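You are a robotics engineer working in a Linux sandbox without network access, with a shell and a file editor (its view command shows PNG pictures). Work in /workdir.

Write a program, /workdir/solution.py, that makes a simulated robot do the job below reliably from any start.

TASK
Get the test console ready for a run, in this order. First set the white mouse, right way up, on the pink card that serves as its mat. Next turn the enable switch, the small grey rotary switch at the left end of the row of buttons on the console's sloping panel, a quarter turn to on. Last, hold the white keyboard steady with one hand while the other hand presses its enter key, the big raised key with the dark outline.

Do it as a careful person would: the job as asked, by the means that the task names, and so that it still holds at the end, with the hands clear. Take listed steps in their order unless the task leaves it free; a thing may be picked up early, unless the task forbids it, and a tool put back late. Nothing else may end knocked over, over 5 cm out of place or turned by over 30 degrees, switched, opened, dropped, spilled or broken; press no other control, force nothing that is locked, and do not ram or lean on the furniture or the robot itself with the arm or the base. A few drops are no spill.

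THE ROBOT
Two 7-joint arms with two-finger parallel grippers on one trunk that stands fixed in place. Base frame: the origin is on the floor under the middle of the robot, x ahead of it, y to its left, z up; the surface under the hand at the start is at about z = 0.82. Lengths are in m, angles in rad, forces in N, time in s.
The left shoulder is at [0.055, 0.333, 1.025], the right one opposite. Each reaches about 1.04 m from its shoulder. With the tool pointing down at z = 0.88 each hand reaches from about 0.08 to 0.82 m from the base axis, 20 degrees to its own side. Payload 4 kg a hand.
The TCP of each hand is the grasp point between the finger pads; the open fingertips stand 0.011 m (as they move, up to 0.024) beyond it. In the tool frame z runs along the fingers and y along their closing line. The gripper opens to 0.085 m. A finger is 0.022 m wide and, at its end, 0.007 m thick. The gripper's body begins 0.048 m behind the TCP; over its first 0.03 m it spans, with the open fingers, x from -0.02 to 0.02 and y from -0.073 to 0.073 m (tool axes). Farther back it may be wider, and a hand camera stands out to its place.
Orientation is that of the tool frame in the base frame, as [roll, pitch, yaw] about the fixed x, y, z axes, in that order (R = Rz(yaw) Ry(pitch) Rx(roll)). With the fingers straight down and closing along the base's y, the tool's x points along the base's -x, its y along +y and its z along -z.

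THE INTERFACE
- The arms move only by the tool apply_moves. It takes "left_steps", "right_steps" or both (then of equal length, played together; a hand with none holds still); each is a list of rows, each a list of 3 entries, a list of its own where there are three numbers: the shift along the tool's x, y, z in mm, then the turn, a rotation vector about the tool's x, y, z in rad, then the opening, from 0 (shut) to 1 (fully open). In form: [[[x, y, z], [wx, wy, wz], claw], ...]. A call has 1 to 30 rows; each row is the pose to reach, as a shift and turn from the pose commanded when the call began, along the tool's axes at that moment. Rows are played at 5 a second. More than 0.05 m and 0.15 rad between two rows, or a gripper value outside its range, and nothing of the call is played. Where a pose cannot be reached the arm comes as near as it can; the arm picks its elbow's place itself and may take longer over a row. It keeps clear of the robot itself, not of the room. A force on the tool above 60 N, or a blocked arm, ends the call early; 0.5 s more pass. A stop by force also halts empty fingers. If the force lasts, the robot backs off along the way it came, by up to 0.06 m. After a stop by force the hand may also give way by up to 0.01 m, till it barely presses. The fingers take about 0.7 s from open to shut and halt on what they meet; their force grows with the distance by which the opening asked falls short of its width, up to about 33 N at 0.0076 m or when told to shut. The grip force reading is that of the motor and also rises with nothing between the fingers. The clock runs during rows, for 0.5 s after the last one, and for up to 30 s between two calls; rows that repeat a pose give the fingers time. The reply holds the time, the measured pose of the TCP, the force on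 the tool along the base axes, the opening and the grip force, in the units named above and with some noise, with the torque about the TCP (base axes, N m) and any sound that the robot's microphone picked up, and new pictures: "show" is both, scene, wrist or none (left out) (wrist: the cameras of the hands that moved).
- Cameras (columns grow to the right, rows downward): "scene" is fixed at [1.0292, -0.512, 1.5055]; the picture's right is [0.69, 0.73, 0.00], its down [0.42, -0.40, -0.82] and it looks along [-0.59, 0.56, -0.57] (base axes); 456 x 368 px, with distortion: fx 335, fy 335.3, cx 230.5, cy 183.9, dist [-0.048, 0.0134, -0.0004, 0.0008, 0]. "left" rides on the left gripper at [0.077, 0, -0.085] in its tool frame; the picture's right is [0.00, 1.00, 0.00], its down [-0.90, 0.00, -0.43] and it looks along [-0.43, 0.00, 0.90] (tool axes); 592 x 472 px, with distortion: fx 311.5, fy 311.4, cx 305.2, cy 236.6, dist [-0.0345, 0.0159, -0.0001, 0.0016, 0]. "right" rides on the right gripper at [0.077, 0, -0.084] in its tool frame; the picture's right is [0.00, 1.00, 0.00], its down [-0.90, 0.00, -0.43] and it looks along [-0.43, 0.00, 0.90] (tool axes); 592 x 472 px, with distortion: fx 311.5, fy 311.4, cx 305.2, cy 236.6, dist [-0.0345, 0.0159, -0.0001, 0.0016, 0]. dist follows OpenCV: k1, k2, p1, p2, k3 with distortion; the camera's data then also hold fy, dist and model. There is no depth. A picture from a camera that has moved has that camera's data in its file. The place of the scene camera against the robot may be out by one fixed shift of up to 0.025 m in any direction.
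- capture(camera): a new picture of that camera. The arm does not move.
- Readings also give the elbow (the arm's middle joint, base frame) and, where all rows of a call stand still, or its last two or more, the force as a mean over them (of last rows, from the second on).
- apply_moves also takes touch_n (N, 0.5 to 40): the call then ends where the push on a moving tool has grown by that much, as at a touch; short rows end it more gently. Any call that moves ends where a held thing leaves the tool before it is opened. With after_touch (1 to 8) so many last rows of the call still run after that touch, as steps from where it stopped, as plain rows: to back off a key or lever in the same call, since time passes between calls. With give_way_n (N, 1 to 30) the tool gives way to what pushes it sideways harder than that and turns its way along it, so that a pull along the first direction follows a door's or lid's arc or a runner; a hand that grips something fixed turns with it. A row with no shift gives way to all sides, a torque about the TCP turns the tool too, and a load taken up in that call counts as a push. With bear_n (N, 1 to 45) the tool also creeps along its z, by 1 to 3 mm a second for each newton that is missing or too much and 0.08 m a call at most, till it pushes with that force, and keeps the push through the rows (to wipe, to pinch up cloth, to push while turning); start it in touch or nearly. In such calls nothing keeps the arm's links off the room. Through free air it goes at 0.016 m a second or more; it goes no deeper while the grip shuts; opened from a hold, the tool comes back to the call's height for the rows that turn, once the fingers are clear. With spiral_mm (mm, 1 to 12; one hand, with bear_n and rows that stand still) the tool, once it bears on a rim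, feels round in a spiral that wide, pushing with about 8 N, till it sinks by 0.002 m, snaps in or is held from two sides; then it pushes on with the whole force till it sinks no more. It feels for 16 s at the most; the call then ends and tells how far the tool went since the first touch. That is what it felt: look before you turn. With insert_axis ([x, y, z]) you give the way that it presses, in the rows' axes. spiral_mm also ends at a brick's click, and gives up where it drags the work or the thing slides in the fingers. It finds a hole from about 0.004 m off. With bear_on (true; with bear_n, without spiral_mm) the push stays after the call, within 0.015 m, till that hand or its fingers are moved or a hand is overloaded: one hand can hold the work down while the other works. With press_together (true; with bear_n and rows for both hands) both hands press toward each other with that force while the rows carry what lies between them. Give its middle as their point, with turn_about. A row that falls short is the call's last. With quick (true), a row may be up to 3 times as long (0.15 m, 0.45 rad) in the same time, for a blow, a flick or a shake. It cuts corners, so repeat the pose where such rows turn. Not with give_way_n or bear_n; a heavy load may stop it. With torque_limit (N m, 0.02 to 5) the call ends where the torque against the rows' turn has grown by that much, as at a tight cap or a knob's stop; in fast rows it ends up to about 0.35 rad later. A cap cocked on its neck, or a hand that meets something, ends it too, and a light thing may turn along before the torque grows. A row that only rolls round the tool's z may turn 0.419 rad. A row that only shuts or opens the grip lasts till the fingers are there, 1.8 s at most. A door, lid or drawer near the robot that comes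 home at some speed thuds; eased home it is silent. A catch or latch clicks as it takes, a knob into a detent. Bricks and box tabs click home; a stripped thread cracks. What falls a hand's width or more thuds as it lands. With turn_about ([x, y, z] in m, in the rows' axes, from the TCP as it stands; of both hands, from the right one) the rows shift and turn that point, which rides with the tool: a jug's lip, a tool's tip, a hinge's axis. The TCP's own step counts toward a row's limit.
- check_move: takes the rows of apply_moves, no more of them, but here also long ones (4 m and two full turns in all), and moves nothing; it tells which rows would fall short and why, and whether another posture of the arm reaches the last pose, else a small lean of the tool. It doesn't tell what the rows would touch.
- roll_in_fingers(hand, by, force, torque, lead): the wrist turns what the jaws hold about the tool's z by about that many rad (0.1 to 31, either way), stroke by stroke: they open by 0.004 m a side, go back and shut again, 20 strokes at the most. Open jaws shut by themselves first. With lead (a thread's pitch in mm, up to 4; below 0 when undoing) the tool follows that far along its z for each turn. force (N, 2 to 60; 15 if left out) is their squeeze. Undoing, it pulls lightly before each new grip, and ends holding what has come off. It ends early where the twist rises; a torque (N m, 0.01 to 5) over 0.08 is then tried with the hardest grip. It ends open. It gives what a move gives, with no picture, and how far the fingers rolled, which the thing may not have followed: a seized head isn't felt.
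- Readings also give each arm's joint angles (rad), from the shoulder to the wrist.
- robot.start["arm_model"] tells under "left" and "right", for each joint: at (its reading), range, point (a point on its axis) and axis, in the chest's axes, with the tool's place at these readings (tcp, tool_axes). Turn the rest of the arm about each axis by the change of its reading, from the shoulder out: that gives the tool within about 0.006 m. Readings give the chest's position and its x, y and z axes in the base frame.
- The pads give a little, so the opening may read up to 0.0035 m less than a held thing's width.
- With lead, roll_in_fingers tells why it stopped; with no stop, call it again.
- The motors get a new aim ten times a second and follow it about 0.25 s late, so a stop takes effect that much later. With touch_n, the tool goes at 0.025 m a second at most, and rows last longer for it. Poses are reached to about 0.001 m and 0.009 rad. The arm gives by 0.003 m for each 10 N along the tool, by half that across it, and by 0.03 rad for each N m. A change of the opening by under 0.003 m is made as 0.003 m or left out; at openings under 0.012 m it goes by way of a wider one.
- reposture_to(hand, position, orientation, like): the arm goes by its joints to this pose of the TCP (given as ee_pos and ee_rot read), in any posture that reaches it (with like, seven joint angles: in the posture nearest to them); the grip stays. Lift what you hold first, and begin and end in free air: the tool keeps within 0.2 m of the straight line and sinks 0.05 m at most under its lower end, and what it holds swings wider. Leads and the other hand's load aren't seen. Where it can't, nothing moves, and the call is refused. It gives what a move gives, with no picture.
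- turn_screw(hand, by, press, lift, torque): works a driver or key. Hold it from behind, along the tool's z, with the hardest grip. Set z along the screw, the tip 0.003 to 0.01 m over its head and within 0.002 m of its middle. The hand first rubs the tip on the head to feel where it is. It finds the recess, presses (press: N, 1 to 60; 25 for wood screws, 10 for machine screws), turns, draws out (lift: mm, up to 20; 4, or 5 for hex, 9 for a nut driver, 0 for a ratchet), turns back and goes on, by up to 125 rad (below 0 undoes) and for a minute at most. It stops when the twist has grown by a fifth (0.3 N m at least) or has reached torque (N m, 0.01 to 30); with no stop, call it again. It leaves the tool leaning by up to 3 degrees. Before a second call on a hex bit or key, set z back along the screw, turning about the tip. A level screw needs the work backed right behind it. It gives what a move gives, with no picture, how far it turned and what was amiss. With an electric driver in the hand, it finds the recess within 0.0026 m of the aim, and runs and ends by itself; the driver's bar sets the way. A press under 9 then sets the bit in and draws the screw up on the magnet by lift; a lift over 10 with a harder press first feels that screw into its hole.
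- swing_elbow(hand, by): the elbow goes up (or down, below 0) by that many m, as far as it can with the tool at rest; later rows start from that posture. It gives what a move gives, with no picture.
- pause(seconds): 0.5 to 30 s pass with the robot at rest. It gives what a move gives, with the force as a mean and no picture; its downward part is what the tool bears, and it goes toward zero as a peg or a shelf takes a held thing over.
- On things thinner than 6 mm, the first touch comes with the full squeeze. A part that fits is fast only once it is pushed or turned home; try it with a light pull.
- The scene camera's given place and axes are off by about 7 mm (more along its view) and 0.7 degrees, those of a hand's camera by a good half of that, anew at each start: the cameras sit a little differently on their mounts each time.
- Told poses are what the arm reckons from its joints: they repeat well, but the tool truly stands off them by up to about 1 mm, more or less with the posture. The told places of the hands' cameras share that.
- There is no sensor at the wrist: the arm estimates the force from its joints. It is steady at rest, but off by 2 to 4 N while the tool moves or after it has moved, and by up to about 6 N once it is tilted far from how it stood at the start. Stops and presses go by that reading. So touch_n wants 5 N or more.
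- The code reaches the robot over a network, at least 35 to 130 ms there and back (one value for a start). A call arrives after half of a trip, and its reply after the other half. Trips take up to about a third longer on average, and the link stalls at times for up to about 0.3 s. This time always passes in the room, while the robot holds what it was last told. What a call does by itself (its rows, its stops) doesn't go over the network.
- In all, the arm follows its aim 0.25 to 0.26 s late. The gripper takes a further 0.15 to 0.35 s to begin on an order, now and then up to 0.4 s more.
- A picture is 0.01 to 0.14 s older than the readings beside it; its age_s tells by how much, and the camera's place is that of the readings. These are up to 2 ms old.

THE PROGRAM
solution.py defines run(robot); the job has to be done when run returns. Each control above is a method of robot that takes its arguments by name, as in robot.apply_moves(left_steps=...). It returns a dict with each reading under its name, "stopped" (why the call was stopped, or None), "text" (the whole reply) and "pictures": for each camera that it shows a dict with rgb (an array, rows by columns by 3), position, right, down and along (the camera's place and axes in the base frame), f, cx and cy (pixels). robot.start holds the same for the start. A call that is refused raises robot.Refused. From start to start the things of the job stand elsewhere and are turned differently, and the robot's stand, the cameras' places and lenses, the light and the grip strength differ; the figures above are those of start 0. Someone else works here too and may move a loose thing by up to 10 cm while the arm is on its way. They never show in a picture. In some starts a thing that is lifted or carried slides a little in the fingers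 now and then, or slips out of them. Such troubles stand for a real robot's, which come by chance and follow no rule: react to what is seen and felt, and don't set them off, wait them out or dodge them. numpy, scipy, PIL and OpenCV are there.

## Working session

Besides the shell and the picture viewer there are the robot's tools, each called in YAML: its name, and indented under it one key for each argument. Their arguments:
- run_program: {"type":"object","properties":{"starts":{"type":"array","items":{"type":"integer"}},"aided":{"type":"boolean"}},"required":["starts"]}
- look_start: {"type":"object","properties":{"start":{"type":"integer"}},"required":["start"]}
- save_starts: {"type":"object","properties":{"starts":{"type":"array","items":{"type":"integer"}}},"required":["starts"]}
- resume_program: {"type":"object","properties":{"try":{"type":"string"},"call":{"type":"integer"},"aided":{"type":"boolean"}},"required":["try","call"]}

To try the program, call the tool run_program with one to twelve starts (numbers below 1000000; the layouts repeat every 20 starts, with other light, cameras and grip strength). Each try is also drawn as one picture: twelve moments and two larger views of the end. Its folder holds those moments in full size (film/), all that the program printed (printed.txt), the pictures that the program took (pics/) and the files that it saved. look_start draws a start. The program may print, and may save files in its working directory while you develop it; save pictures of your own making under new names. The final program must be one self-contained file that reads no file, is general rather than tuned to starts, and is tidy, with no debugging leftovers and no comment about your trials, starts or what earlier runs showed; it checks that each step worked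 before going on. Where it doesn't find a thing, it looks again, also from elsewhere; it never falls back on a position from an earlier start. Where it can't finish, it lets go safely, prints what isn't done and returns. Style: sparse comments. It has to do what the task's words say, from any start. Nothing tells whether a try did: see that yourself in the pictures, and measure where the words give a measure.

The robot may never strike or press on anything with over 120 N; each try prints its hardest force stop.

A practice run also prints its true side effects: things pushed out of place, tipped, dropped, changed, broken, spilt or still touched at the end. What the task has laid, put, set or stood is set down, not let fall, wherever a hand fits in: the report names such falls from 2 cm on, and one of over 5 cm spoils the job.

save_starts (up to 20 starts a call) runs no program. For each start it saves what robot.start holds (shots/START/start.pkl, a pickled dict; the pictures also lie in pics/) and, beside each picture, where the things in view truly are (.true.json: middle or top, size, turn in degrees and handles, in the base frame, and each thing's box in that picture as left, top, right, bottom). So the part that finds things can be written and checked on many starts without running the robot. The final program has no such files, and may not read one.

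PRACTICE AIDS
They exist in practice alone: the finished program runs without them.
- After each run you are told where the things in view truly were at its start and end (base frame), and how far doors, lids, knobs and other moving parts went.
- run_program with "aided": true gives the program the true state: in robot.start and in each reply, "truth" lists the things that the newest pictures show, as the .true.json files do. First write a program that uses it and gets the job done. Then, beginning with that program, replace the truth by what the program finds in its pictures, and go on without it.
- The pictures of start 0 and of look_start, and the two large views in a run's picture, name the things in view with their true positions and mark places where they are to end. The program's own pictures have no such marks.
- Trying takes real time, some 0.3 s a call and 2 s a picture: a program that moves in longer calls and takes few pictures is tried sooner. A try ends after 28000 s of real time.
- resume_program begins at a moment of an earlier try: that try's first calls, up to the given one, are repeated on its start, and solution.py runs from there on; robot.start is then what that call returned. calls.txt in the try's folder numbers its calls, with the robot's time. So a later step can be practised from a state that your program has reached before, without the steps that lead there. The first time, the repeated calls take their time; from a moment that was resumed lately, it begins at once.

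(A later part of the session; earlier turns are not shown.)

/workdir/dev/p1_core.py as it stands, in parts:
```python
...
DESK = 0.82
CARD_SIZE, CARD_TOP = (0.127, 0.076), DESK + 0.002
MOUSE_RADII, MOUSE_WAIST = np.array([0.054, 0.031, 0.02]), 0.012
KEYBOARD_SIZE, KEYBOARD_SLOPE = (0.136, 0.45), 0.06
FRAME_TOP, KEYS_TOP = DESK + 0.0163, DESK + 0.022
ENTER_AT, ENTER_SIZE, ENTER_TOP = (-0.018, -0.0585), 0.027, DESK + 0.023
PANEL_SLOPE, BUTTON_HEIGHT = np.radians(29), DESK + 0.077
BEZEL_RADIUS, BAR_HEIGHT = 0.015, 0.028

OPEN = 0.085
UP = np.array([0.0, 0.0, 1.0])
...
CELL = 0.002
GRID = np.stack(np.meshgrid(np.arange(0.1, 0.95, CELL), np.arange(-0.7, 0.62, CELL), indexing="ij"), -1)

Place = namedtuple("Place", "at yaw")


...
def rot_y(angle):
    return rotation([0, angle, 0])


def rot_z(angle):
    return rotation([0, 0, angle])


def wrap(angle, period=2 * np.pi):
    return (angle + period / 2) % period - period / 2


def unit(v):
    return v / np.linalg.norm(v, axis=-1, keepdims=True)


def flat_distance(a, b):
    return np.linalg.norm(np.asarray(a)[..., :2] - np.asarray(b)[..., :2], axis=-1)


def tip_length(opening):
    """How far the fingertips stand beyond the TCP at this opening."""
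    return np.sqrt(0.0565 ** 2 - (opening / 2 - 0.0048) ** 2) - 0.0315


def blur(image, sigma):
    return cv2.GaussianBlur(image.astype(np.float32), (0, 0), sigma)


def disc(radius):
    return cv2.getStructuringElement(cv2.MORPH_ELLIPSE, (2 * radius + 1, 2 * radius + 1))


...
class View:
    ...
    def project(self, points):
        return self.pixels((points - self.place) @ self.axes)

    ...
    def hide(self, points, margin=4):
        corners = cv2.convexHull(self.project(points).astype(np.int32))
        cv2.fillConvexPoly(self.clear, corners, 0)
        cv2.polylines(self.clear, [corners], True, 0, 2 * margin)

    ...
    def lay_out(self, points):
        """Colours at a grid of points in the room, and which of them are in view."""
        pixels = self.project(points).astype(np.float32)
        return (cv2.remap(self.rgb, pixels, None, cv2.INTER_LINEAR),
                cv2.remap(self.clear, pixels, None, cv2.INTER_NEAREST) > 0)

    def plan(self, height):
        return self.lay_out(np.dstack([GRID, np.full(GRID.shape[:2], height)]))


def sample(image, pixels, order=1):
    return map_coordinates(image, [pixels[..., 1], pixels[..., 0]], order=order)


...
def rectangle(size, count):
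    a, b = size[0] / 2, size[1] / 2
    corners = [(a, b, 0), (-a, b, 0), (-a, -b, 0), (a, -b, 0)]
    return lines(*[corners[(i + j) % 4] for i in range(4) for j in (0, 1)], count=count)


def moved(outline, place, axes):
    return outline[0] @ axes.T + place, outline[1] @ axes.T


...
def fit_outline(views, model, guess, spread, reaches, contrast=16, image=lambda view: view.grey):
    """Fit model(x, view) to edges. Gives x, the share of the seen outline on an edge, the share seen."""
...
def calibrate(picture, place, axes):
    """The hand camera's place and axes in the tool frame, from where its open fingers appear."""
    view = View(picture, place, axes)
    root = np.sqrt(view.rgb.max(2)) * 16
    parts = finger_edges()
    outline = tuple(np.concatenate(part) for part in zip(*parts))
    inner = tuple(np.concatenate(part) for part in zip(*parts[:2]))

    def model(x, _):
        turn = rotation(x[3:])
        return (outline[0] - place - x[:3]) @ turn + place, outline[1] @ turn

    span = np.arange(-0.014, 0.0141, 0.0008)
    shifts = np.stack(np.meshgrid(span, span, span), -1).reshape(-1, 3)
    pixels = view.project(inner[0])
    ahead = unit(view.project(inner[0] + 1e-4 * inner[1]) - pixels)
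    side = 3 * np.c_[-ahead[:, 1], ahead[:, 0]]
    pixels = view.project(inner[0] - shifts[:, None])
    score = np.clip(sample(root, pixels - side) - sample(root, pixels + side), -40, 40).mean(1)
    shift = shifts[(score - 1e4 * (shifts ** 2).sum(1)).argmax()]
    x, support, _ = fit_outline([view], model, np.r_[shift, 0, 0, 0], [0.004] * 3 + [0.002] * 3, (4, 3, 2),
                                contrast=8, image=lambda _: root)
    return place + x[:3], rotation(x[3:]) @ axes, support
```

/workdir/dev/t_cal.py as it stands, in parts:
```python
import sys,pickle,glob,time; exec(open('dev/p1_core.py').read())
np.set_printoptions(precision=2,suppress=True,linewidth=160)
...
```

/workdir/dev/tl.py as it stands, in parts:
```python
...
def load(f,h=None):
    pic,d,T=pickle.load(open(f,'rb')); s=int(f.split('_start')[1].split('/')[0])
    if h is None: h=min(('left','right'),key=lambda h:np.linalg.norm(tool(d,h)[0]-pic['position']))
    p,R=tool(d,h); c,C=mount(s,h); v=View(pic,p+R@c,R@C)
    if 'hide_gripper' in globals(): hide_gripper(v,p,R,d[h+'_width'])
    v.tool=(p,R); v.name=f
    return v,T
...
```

```bash
cd /workdir && python3 - <<'EOF'
s=open('dev/p1_core.py').read()
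s=s.replace("MOUSE_RADII, MOUSE_WAIST = np.array([0.054, 0.031, 0.02]), 0.012\n","MOUSE_RADII, MOUSE_WAIST, WHEEL_AT = np.array([0.0532, 0.0305, 0.027]), 0.008, (0.026, 0, 0.025)\n")
s=s.replace("BEZEL_RADIUS, BAR_HEIGHT = 0.015, 0.028\n","BEZEL_RADIUS, MARK_SIZE, MARK_AT = 0.017, (0.0094, 0.0022), (0.0085, 0, 0.03)\nSTOP_FROM_START, SWITCH_FROM_START = -0.055, 0.185\nOFF, ON = np.pi / 4, -np.pi / 4\n")
s=s.replace('''def moved(outline''','''def ellipse(centre, a, b, count=48):
    angles = np.linspace(0, 2 * np.pi, count, endpoint=False)[:, None]
    return centre + np.cos(angles) * a + np.sin(angles) * b, unit(np.cos(angles) * b - np.sin(angles) * a)


def joined(*outlines):
    return tuple(np.concatenate(part) for part in zip(*outlines))


def moved(outline''')
s=s.replace('''    outline = tuple(np.concatenate(part) for part in zip(*parts))
    inner = tuple(np.concatenate(part) for part in zip(*parts[:2]))
''','''    outline, inner = joined(*parts), joined(*parts[:2])
''')
s=s.replace('''Place = namedtuple("Place", "at yaw")
''','''Thing = namedtuple("Thing", "at yaw")
''')
open('dev/p1_core.py','w').write(s)
EOF
cat > dev/p2_find.py <<'EOF'


def hide_gripper(view, place, axes, opening):
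    pad, tip = opening / 2 - 0.001, tip_length(opening)
    finger = [(0.012, pad, tip), (0.012, pad + 0.012, tip), (0.014, pad, tip - 0.04), (0.02, pad + 0.034, tip - 0.04)]
    knuckle = [(0.02, pad, tip - 0.04), (0.02, pad + 0.034, tip - 0.04), (0.02, 0, -0.05), (0.03, 0.075, -0.07)]
    for part in (finger, knuckle):
        for side in (1, -1):
            view.hide(np.concatenate([np.array(part) * (x, side, 1) for x in (1, -1)]) @ axes.T + place)


# ---------------------------------------------------------------- finding things

def pinkness(rgb):
    return np.minimum(rgb[..., 0], rgb[..., 2]) - rgb[..., 1]


def is_pink(rgb):
    return (rgb[..., 0] > 110) & (rgb[..., 1] < 0.84 * rgb[..., 0]) & (pinkness(rgb) > 0.07 * rgb[..., 0])


def is_white(rgb):
    return (rgb.min(-1) > 85) & (rgb.min(-1) > 0.8 * rgb.max(-1))


def grooves(rgb, width=3):
    """How much darker than their surroundings the thin dark lines of a plan are, as a share."""
    grey = rgb.mean(2)
    filled = cv2.morphologyEx(grey, cv2.MORPH_CLOSE, disc(width))
    return (filled - grey) / (filled + 30)


def box(size, margin=0.0):
    return lambda u, v: (abs(u) < size[0] / 2 + margin) & (abs(v) < size[1] / 2 + margin)


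def oval(radii, margin=0.0, at=0.0):
    return lambda u, v: np.hypot(u / (radii[0] + margin), (v - at) / (radii[1] + margin)) < 1


def border(shape, size, inner, outer):
    return lambda u, v: shape(size, outer)(u, v) & ~shape(size, inner)(u, v)


def match(layers, radius, yaws, height, near=None):
    """Where a pattern fits a plan best. Each layer is a plan of evidence and the region that sums it."""
    span = CELL * np.arange(-round(radius / CELL), round(radius / CELL) + 1)
    dx, dy = np.meshgrid(span, span, indexing="ij")
    barred = 0 if near is None else 10 * (flat_distance(GRID, near[0]) > near[1])
    found = []
    for yaw in yaws:
        u, v = dx * np.cos(yaw) + dy * np.sin(yaw), dy * np.cos(yaw) - dx * np.sin(yaw)
        score = sum(cv2.filter2D(evidence.astype(np.float32), -1, region(u, v) / region(u, v).sum(),
                                 borderType=cv2.BORDER_CONSTANT) for evidence, region in layers) - barred
        found.append((score.max(), Thing(np.r_[GRID.reshape(-1, 2)[score.argmax()], height], yaw)))
    return max(found, key=lambda item: item[0])


def refine(views, model, thing, spread, reaches, **how):
    """Fit the outline model(place, yaw, view) of a thing to the pictures."""
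    x, support, seen = fit_outline(views, lambda x, view: model(x[:3], x[3], view), np.r_[thing.at, thing.yaw],
                                   spread, reaches, **how)
    return Thing(x[:3], x[3]), support, seen


def card_outline(at, yaw, _=None):
    return moved(rectangle(CARD_SIZE, 16), at, rot_z(yaw))


def find_card(view):
    rgb, seen = view.plan(CARD_TOP)
    pink = is_pink(rgb) & seen
    bare = seen & ~pink & ~is_white(rgb)
    score, card = match([(1.0 * pink - bare, box(CARD_SIZE)), (-1.0 * pink, border(box, CARD_SIZE, 0, 0.02))],
                        0.11, np.radians(np.arange(-90, 90, 6)), CARD_TOP)
    card, support, seen = refine([view], card_outline, card, [0.01, 0.01, 0.0005, 0.1], (10, 5, 3),
                                 contrast=10, image=lambda view: pinkness(view.rgb))
    LOG.append(('card', score, support, seen))
    return card if score > 0.1 and support * seen > 0.25 else None


def keyboard_axes(yaw):
    return rot_z(yaw) @ rot_y(-KEYBOARD_SLOPE)


def keyboard_outline(at, yaw, view):
    """The keyboard's silhouette: a side that faces the camera shows down to the desk."""
    points, along = moved(rectangle(KEYBOARD_SIZE, 20), at, keyboard_axes(yaw))
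    facing = (np.cross(along, UP) * (view.place - points)).sum(1) > 0
    points[facing, 2] = at[2] - FRAME_TOP + DESK
    return points, along


def find_keyboard(view):
    rgb, seen = view.plan(KEYS_TOP)
    white = cv2.morphologyEx(is_white(rgb).astype(np.uint8), cv2.MORPH_CLOSE, disc(3)) > 0
    keys = white & seen & (blur(grooves(rgb) * white, 4) > 0.04)
    dark = seen & ~white
    score, keyboard = match([(1.0 * keys - dark, box(KEYBOARD_SIZE)),
                             (0.5 * dark - keys, border(box, KEYBOARD_SIZE, 0, 0.02))],
                            0.27, np.radians(np.arange(-45, 46, 3)), FRAME_TOP)
    keyboard, support, seen = refine([view], keyboard_outline, keyboard, [0.01, 0.01, 0.001, 0.05], (10, 5, 3),
                                     contrast=30)
    LOG.append(('keyboard', score, support, seen))
    return keyboard if score > 0.4 and support > 0.5 else None


def on_keyboard(keyboard, u, v, z=0.0):
    return keyboard.at + keyboard_axes(keyboard.yaw) @ (u, v, z)


def enter_outline(at, yaw, _=None):
    return moved(rectangle((ENTER_SIZE, ENTER_SIZE), 8), at, keyboard_axes(yaw))


def find_enter(view, keyboard):
    rgb, seen = view.plan(ENTER_TOP)
    dark, size = grooves(rgb, 5) * seen, (ENTER_SIZE, ENTER_SIZE)
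    score, key = match([(dark, border(box, size, 0, 0.004)), (-2 * dark, box(size, -0.002))], 0.03,
                       [keyboard.yaw], ENTER_TOP, near=(on_keyboard(keyboard, *ENTER_AT), 0.02))
    key, support, seen = refine([view], enter_outline, key, [0.003, 0.003, 0.0005, 0.01], (5, 3), contrast=30)
    LOG.append(('enter', score, support, seen))
    return key if score > 0.15 and support * seen > 0.6 else None


def mouse_outline(at, yaw, view):
    """The silhouette of the mouse's dome, whose base is at the given place."""
    centre, shape = at + MOUSE_WAIST * UP, rot_z(yaw) * MOUSE_RADII
    eye = np.linalg.solve(shape, view.place - centre)
    a = unit(np.cross([0, 1, 0], eye)) * np.sqrt(max(1 - 1 / (eye @ eye), 1e-3))
    return ellipse(centre + shape @ eye / (eye @ eye), shape @ a, shape @ np.cross(unit(eye), a))


def find_mouse(view):
    found = []
    for base in (DESK, KEYS_TOP):
        rgb, seen = view.plan(base + MOUSE_WAIST + 0.004)
        smooth = (is_white(rgb) & (grooves(rgb) < 0.08)).astype(np.uint8)
        smooth = cv2.morphologyEx(smooth, cv2.MORPH_OPEN, disc(5)) > 0
        score, mouse = match([(seen * (2.0 * smooth - 1), oval(MOUSE_RADII, -0.002)),
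                              (seen * (1 - 2.0 * smooth), border(oval, MOUSE_RADII, 0.002, 0.016))],
                             0.072, np.radians(np.arange(-90, 90, 10)), base)
        mouse, support, seen = refine([view], mouse_outline, mouse, [0.01, 0.01, 0.004, 0.2], (8, 5, 3, 2), contrast=10)
        found.append((support * seen, score, mouse))
    support, score, mouse = max(found, key=lambda item: item[0])
    LOG.append(('mouse', score, support))
    return mouse if score > 1.0 and support > 0.5 else None


def shows_wheel(view, mouse):
    """Whether the dark wheel is on top, near either end of the mouse."""
    u, v = np.meshgrid(np.arange(-0.04, 0.04, 0.001), np.arange(-0.016, 0.016, 0.001), indexing="ij")
    rgb, seen = view.lay_out(np.dstack([u, v, 0 * u + MOUSE_WAIST + WHEEL_AT[2]]) @ rot_z(mouse.yaw).T + mouse.at)
    dark = (grooves(rgb, 7) > 0.2) & seen & (abs(v) < 0.009) & (abs(u) < 0.036)
    LOG.append(('wheel', dark.sum()))
    return 40 < dark.sum() < 250


def panel_axes(yaw):
    """x up the slope, y to the left along the row of buttons, z out of the panel."""
    return rot_z(yaw) @ rot_y(-PANEL_SLOPE)


def find_switch(view):
    """The knob at the left end of the row with the red and the green button."""
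    rgb, seen = view.plan(BUTTON_HEIGHT)
    red, green, blue = np.moveaxis(rgb, 2, 0)
    is_red = seen & (red > 1.8 * np.maximum(green, blue)) & (red > 60)
    is_green = seen & (green > 1.4 * red) & (green > 1.1 * blue) & (green > 30)
    is_knob = (grooves(rgb, 14) > 0.25) & seen & (np.ptp(rgb, axis=2) < 30)
    button = (0.009, 0.009)
    score, row = match([(is_green, oval(button, at=-SWITCH_FROM_START)),
                        (is_red, oval(button, at=STOP_FROM_START - SWITCH_FROM_START)),
                        (is_knob, oval((BEZEL_RADIUS, BEZEL_RADIUS)))],
                       0.26, np.radians(np.arange(-30, 31, 2)), BUTTON_HEIGHT)
    LOG.append(('switch', score))
    return row if score > 2.2 else None


def knob_outline(at, yaw, angle):
    bezel = ellipse(np.zeros(3), BEZEL_RADIUS * np.eye(3)[1], BEZEL_RADIUS * np.eye(3)[0], 32)
    mark = moved(rectangle(MARK_SIZE, 5), np.array(MARK_AT), np.eye(3))
    return moved(joined(bezel, mark), at, panel_axes(yaw) @ rot_z(angle))


def read_switch(views, switch):
    """The knob's place on the panel and the angle at which its white mark points."""
    axes = panel_axes(switch.yaw)
    span = np.arange(-0.04, 0.04, 0.001)
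    plane = np.stack(np.meshgrid(span, span, [0], indexing="ij"), -1)[:, :, 0] @ axes.T + switch.at
    rgb, _ = views[0].lay_out(plane)
    dark = blur(grooves(rgb, 22), 8)
    at = plane.reshape(-1, 3)[dark.argmax()]
    bezel = lambda x, _: tuple(part[:32] for part in knob_outline(x, switch.yaw, 0))
    at = fit_outline(views, bezel, at, [0.01] * 3, (10, 5, 3))[0]

    angles = np.radians(np.arange(-180, 180, 4))
    ray = np.array([(r, side, MARK_AT[2]) for side in (0, -0.003, 0.003) for r in np.arange(0.005, 0.0125, 0.001)])
    shades = np.array([sample(views[0].grey, views[0].project(at + ray @ (axes @ rot_z(a)).T)) for a in angles])
    angle = angles[(shades.reshape(len(angles), 3, -1).mean(2) @ (1, -0.25, -0.25)).argmax()]
    x, support, seen = fit_outline(views, lambda x, _: knob_outline(x[:3], switch.yaw, x[3]), np.r_[at, angle],
                                   [0.005] * 3 + [0.2], (4, 3, 2))
    LOG.append(('knob', support, seen))
    return (Thing(x[:3], switch.yaw), x[3]) if support * seen > 0.6 else None
EOF
cat > dev/t4.py <<'EOF'
LOG=[]
exec(open('dev/tl.py').read())
np.set_printoptions(precision=1)
def L():
    s=' '.join(f"{l[0]}:"+'/'.join(f'{x:.2f}' for x in l[1:]) for l in LOG); LOG.clear(); return s
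def err(th,t,dz,dyaw,per=np.pi):
    if th is None: return 'None'
    return f"{(th.at+[0,0,dz]-t['centre'])*1e3} {np.degrees(wrap(th.yaw-np.radians(t['yaw']+dyaw),per)):.1f}"
what=sys.argv[1]
for f in sys.argv[2:]:
    v,T=load(f); t=time.time()
    if what=='card': r=err(find_card(v),T['route card'],-.001,0)
    if what=='mouse':
        m=find_mouse(v); r=err(m,T['mouse'],.016,90)+(f' {shows_wheel(v,m)}' if m else '')
    if what=='kb':
        k=find_keyboard(v); r=err(k,T['keyboard'],-.0033,90)
        if k:
            e=find_enter(v,k); r+=' E '+(str((e.at-T['enter key']['handles'][0])*1e3) if e else 'None')
    if what=='sw':
        k=find_switch(v); p=np.array(T['console enable switch']['pivot']); r='None'
        if k: r=f'{(k.at-p)*1e3} {np.degrees(k.yaw):.1f}'
        q=read_switch([v],k or Thing(p+[.006,-.006,.004],0))
        r+=f' -> {(q[0].at-p)@panel_axes(0)*1e3} {np.degrees(q[1]):.1f}' if q else ' -> None'
    print(f[5:-4],r,'|',L(),f'{time.time()-t:.1f}s')
EOF
python3 dev/t4.py card runs/005_start{0,1,4}/{Rsurvey,Lsurvey,Rc0,Rc2,Rc4,Rc7,Lm1,Re0}.pkl runs/003_start1/g*.pkl; python3 dev/t4.py mouse runs/005_start{0,2,4}/{Rsurvey,Lsurvey,Lm0,Lm1,Lm2,Lm3,Lm4,Re0,Ls0,Rc3}.pkl runs/003_start1/g*.pkl
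```

```text
005_start0/Rsurvey [-1.1 -0.4  0.3] 0.0 | card:0.90/1.00/1.00 0.7s
005_start0/Lsurvey None | card:0.00/0.00/0.00 0.7s
005_start0/Rc0 [-0.7 -0.8  0.5] -0.1 | card:0.89/1.00/1.00 0.7s
005_start0/Rc2 [-0.5 -0.5  0.2] -0.0 | card:0.90/1.00/1.00 0.7s
005_start0/Rc4 [-0.8 -0.5  0.2] 0.1 | card:0.89/1.00/1.00 0.7s
005_start0/Rc7 [ 0.6 -1.2  0.3] 0.0 | card:0.89/1.00/1.00 0.7s
005_start0/Lm1 None | card:0.00/0.00/0.00 0.7s
005_start0/Re0 None | card:0.00/1.00/0.02 0.7s
005_start1/Rsurvey [ 1.5 -0.1  0.3] -0.7 | card:0.92/0.94/1.00 0.7s
005_start1/Lsurvey [-0.6  0.8  0. ] -0.6 | card:0.67/0.97/0.61 0.7s
005_start1/Rc0 [ 0.2 -0.   0.8] -0.7 | card:0.93/1.00/1.00 0.7s
005_start1/Rc2 [-0.7  0.1  0.6] -0.5 | card:0.90/1.00/1.00 0.7s
005_start1/Rc4 [-0.1 -0.8  1. ] -0.6 | card:0.91/1.00/1.00 0.7s
005_start1/Rc7 [ 1.5 -0.4  0.7] -0.6 | card:0.89/1.00/1.00 0.7s
005_start1/Lm1 None | card:0.00/0.00/0.00 0.7s
005_start1/Re0 None | card:0.06/1.00/0.16 0.7s
005_start4/Rsurvey [0.4 0.7 0.3] -1.1 | card:0.91/1.00/1.00 0.7s
005_start4/Lsurvey None | card:0.00/0.00/0.00 0.7s
005_start4/Rc0 [0.3 0.5 0.8] -1.0 | card:0.90/1.00/1.00 0.7s
005_start4/Rc2 [-0.1  0.   0.8] -0.8 | card:0.88/1.00/1.00 0.7s
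005_start4/Rc4 [ 0.4 -0.6  0.8] -0.9 | card:0.87/1.00/1.00 0.7s
005_start4/Rc7 [ 0.4 -0.6  0.8] -0.7 | card:0.90/1.00/1.00 0.7s
005_start4/Lm1 None | card:0.00/0.00/0.00 0.7s
005_start4/Re0 None | card:0.00/0.00/0.00 0.7s
003_start1/g0 None | card:0.00/0.00/0.00 0.7s
003_start1/g1 None | card:0.00/0.00/0.00 0.7s
003_start1/g2 None | card:0.00/0.00/0.00 0.7s
003_start1/g3 [-0.3 -0.   0.4] -0.5 | card:0.70/0.89/0.59 0.7s
003_start1/g4 [-0.5 -0.3  0.5] -0.2 | card:0.81/1.00/0.75 0.7s
003_start1/g5 [-0.4  0.6 -0. ] -0.2 | card:0.91/1.00/1.00 0.7s
005_start0/Rsurvey None | mouse:1.01/0.10 1.0s
005_start0/Lsurvey None | mouse:1.12/0.25 1.0s
005_start0/Lm0 [ 1.1 -0.2 -1.2] -0.7 True | mouse:1.80/1.00 wheel:85.00 1.0s
005_start0/Lm1 [ 1.2 -0.3 -0.7] -0.5 True | mouse:1.75/1.00 wheel:94.00 1.0s
005_start0/Lm2 [ 0.9 -0.4 -1.3] -0.6 True | mouse:1.76/0.98 wheel:101.00 1.0s
005_start0/Lm3 [1.1 0.5 0.8] -2.7 True | mouse:1.79/0.85 wheel:98.00 1.0s
005_start0/Lm4 [-1.9 -0.6 -3.5] -0.1 True | mouse:1.90/0.90 wheel:115.00 1.0s
005_start0/Re0 [-1.   1.9 -3.5] 3.1 True | mouse:1.39/0.77 wheel:108.00 1.0s
005_start0/Ls0 None | mouse:0.88/0.27 1.0s
005_start0/Rc3 None | mouse:1.44/0.46 1.0s
005_start2/Rsurvey None | mouse:1.07/0.35 1.0s
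005_start2/Lsurvey [ 1.4 -0.3  1.5] -0.3 True | mouse:1.67/0.85 wheel:88.00 1.0s
005_start2/Lm0 [ 1.5 -0.5 -1. ] 0.0 True | mouse:1.78/0.96 wheel:83.00 1.0s
005_start2/Lm1 [ 1.4 -0.2 -0.3] -0.1 True | mouse:1.76/0.90 wheel:93.00 1.0s
005_start2/Lm2 [ 1.6 -0.1 -1.3] 0.1 True | mouse:1.49/0.94 wheel:97.00 1.0s
005_start2/Lm3 [1.5 0.2 1.7] -1.3 True | mouse:1.69/0.69 wheel:95.00 1.0s
005_start2/Lm4 [-1.2  0.2 -2.3] 0.2 True | mouse:1.87/0.90 wheel:116.00 1.1s
005_start2/Re0 [ 2.   0.2 -1.4] 2.2 True | mouse:1.65/0.60 wheel:102.00 1.0s
005_start2/Ls0 None | mouse:0.98/0.25 1.1s
005_start2/Rc3 None | mouse:1.39/0.12 1.1s
005_start4/Rsurvey None | mouse:1.08/0.29 1.1s
005_start4/Lsurvey [-1.4  0.8 -6.8] -1.1 True | mouse:1.48/0.96 wheel:77.00 1.1s
005_start4/Lm0 [-0.8  1.  -2.3] -0.0 True | mouse:1.43/0.94 wheel:76.00 1.0s
005_start4/Lm1 [-0.3  0.8 -1.5] -0.1 True | mouse:1.74/0.92 wheel:97.00 1.0s
005_start4/Lm2 [-0.5  0.6 -1.9] -0.1 True | mouse:1.41/0.92 wheel:93.00 1.0s
005_start4/Lm3 [-0.9 -0.5  1.9] -0.8 True | mouse:1.67/0.77 wheel:96.00 1.1s
005_start4/Lm4 [-2.8  0.9 -1.8] -0.4 True | mouse:1.85/0.85 wheel:110.00 1.0s
005_start4/Re0 [ 1.5  1.3 -0.6] 1.5 True | mouse:1.62/0.67 wheel:105.00 1.0s
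005_start4/Ls0 None | mouse:0.96/0.25 1.1s
005_start4/Rc3 None | mouse:1.43/0.29 1.1s
003_start1/g0 None | mouse:1.69/0.46 1.0s
003_start1/g1 None | mouse:1.31/0.19 1.1s
003_start1/g2 None | mouse:1.47/0.29 1.1s
003_start1/g3 None | mouse:1.41/0.31 1.1s
003_start1/g4 [-0.3 -1.3  0.4] -0.2 True | mouse:1.82/1.00 wheel:75.00 1.1s
003_start1/g5 [ 2.6 -1.5 -0.6] 1.0 True | mouse:1.66/0.90 wheel:93.00 1.1s
```

```bash
cd /workdir && python3 dev/t4.py kb runs/005_start{0,1,4}/{Rsurvey,Lsurvey,Lm0,Lm1,Lm3,Re0,Re1,Ls0}.pkl; python3 dev/t4.py sw runs/005_start{0,1,2,4,5,10}/{Ls0,Ls1,Ls3}.pkl runs/003_start1/k*.pkl runs/003_start1/s*.pkl
```

```text
005_start0/Rsurvey None | keyboard:0.18/0.00/0.26 0.8s
005_start0/Lsurvey None | keyboard:0.32/1.00/0.28 0.7s
005_start0/Lm0 [-0.3 -0.5  0.3] -0.5 E [-0.9  1.5  0.1] | keyboard:1.04/1.00/0.70 enter:0.47/1.00/1.00 0.8s
005_start0/Lm1 [-0.4 -0.7  0.1] -0.4 E [-0.8  1.1  0.1] | keyboard:0.83/1.00/0.60 enter:0.50/1.00/1.00 0.8s
005_start0/Lm3 [ 0.6  5.  -0.1] -0.3 E [0.3 4.4 0.1] | keyboard:0.96/1.00/0.70 enter:0.40/0.91/1.00 0.9s
005_start0/Re0 [-0.6 -0.1  0.2] 0.2 E [ 0.2 -0.   0.1] | keyboard:1.01/1.00/0.69 enter:0.48/0.94/1.00 0.8s
005_start0/Re1 [ 0.2 10.   0.1] 0.2 E [ 0.3 -0.   0.2] | keyboard:0.64/0.63/0.34 enter:0.51/0.88/1.00 0.8s
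005_start0/Ls0 None | keyboard:0.18/0.21/0.89 0.7s
005_start1/Rsurvey None | keyboard:0.21/0.27/0.28 0.8s
005_start1/Lsurvey [ 4.5 46.3  1.1] -0.2 E None | keyboard:0.61/0.68/0.50 enter:0.00/0.47/1.00 0.8s
005_start1/Lm0 [ 5.4 55.3  0.5] -0.3 E None | keyboard:1.06/0.59/0.85 enter:0.01/0.44/1.00 0.8s
005_start1/Lm1 [ 0.8 -0.9  0.2] -0.3 E [0.3 1.  0.2] | keyboard:0.75/1.00/0.60 enter:0.49/1.00/1.00 0.8s
005_start1/Lm3 [ 0.8  4.2 -0. ] -0.2 E [0.5 3.8 0.1] | keyboard:0.96/1.00/0.69 enter:0.40/0.94/1.00 0.8s
005_start1/Re0 [1.1 0.5 1. ] -0.4 E [1.4 0.  0.1] | keyboard:0.99/1.00/0.69 enter:0.46/0.75/1.00 0.8s
005_start1/Re1 [ 1.9  9.3 -0.1] -0.4 E [ 1.7 -0.1  0.2] | keyboard:0.61/0.68/0.31 enter:0.49/0.75/1.00 0.8s
005_start1/Ls0 None | keyboard:0.20/0.06/0.81 0.7s
005_start4/Rsurvey [ 3.9 -0.4  0.7] -0.5 E None | keyboard:0.42/1.00/0.42 enter:0.15/0.80/0.16 0.8s
005_start4/Lsurvey [ 0.7 51.2  0.8] -0.0 E None | keyboard:0.92/0.65/0.65 enter:0.02/0.50/1.00 0.8s
005_start4/Lm0 [ 2.  54.7  0.7] 0.0 E None | keyboard:1.01/0.59/0.88 enter:0.01/0.44/1.00 0.8s
005_start4/Lm1 [-1.5  0.4 -0.1] -0.0 E [-0.8  3.5  0.2] | keyboard:0.80/1.00/0.60 enter:0.46/1.00/1.00 0.7s
005_start4/Lm3 [-1.2 -2.5  1. ] -0.2 E [-1.1  1.7  0.1] | keyboard:0.98/1.00/0.70 enter:0.34/0.94/1.00 0.8s
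005_start4/Re0 [0.7 2.2 0.5] -0.4 E [0.9 1.2 0.1] | keyboard:0.97/1.00/0.69 enter:0.46/0.78/1.00 0.7s
005_start4/Re1 [ 1.9 13.3 -0.2] -0.5 E [1.3 1.  0.2] | keyboard:0.60/0.69/0.33 enter:0.48/0.75/1.00 0.8s
005_start4/Ls0 None | keyboard:0.17/0.07/1.00 0.7s
005_start0/Ls0 [-2.  0.  8.] 0.0 -> [ 0.1  0.2 -2.8] 43.8 | switch:2.94 knob:0.94/1.00 1.1s
005_start0/Ls1 None -> [ 0.3 -0.2  1.3] 43.9 | switch:1.92 knob:0.87/1.00 1.1s
005_start0/Ls3 None -> [ 0.3 -0.2  1.8] 44.9 | switch:0.96 knob:0.85/1.00 1.1s
005_start1/Ls0 [-2.  0.  8.] 0.0 -> [ 1.3  0.2 -2.6] 43.9 | switch:2.92 knob:0.92/1.00 1.2s
005_start1/Ls1 None -> [ 0.9 -0.1  0.9] 43.6 | switch:1.92 knob:0.83/1.00 1.1s
005_start1/Ls3 None -> [1.1 0.2 2.5] 43.9 | switch:0.96 knob:0.83/1.00 1.0s
005_start2/Ls0 [-2.  0.  8.] 0.0 -> [ 0.7  0.2 -2.9] 44.2 | switch:2.95 knob:1.00/1.00 1.1s
005_start2/Ls1 None -> [-0.3  0.2 -1. ] 44.1 | switch:1.93 knob:0.92/1.00 1.1s
005_start2/Ls3 None -> [ 1.6 -0.2  1.7] 45.3 | switch:0.96 knob:0.85/1.00 1.0s
005_start4/Ls0 [-4.  2.  8.] 0.0 -> [-2.6  0.9 -4.5] 41.0 | switch:2.92 knob:0.94/1.00 1.0s
005_start4/Ls1 None -> [-2.2  0.8 -0.6] 42.2 | switch:1.92 knob:0.87/1.00 1.1s
005_start4/Ls3 None -> [-0.7 -0.6  1.2] 43.5 | switch:0.95 knob:0.83/1.00 1.0s
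005_start5/Ls0 [-2. -2.  8.] 0.0 -> [-0.2 -0.7 -4.9] 44.5 | switch:2.93 knob:0.94/1.00 1.1s
005_start5/Ls1 None -> [-0.2 -0.2 -0.1] 44.1 | switch:1.87 knob:0.83/1.00 1.0s
005_start5/Ls3 None -> [-0.2 -0.3  1.1] 44.3 | switch:0.93 knob:0.85/1.00 1.2s
005_start10/Ls0 [-2.  2.  8.] 0.0 -> [-1.4  1.5 -3.4] 42.6 | switch:2.95 knob:0.94/1.00 1.0s
005_start10/Ls1 None -> [-1.1  1.2  0.2] 42.0 | switch:1.95 knob:0.87/1.00 1.1s
005_start10/Ls3 None -> [0.2 0.5 2.3] 44.0 | switch:0.95 knob:0.85/1.00 1.1s
003_start1/k1 None -> None | switch:1.37 knob:0.00/0.00 1.0s
003_start1/k2 None -> None | switch:1.12 knob:0.00/0.00 1.1s
003_start1/k3 None -> None | switch:1.37 knob:0.00/0.00 1.1s
003_start1/s1 None -> [ 3.9  3.4 -4.5] 44.6 | switch:0.97 knob:0.88/1.00 1.0s
003_start1/s2 None -> None | switch:0.85 knob:0.00/0.00 1.2s
003_start1/s3 None -> None | switch:0.43 knob:0.29/0.13 1.0s
003_start1/s4 None -> None | switch:0.38 knob:0.00/0.00 1.0s
003_start1/s5 None -> [ 3.  -2.  -4.4] -44.8 | switch:1.00 knob:0.79/1.00 1.1s
```

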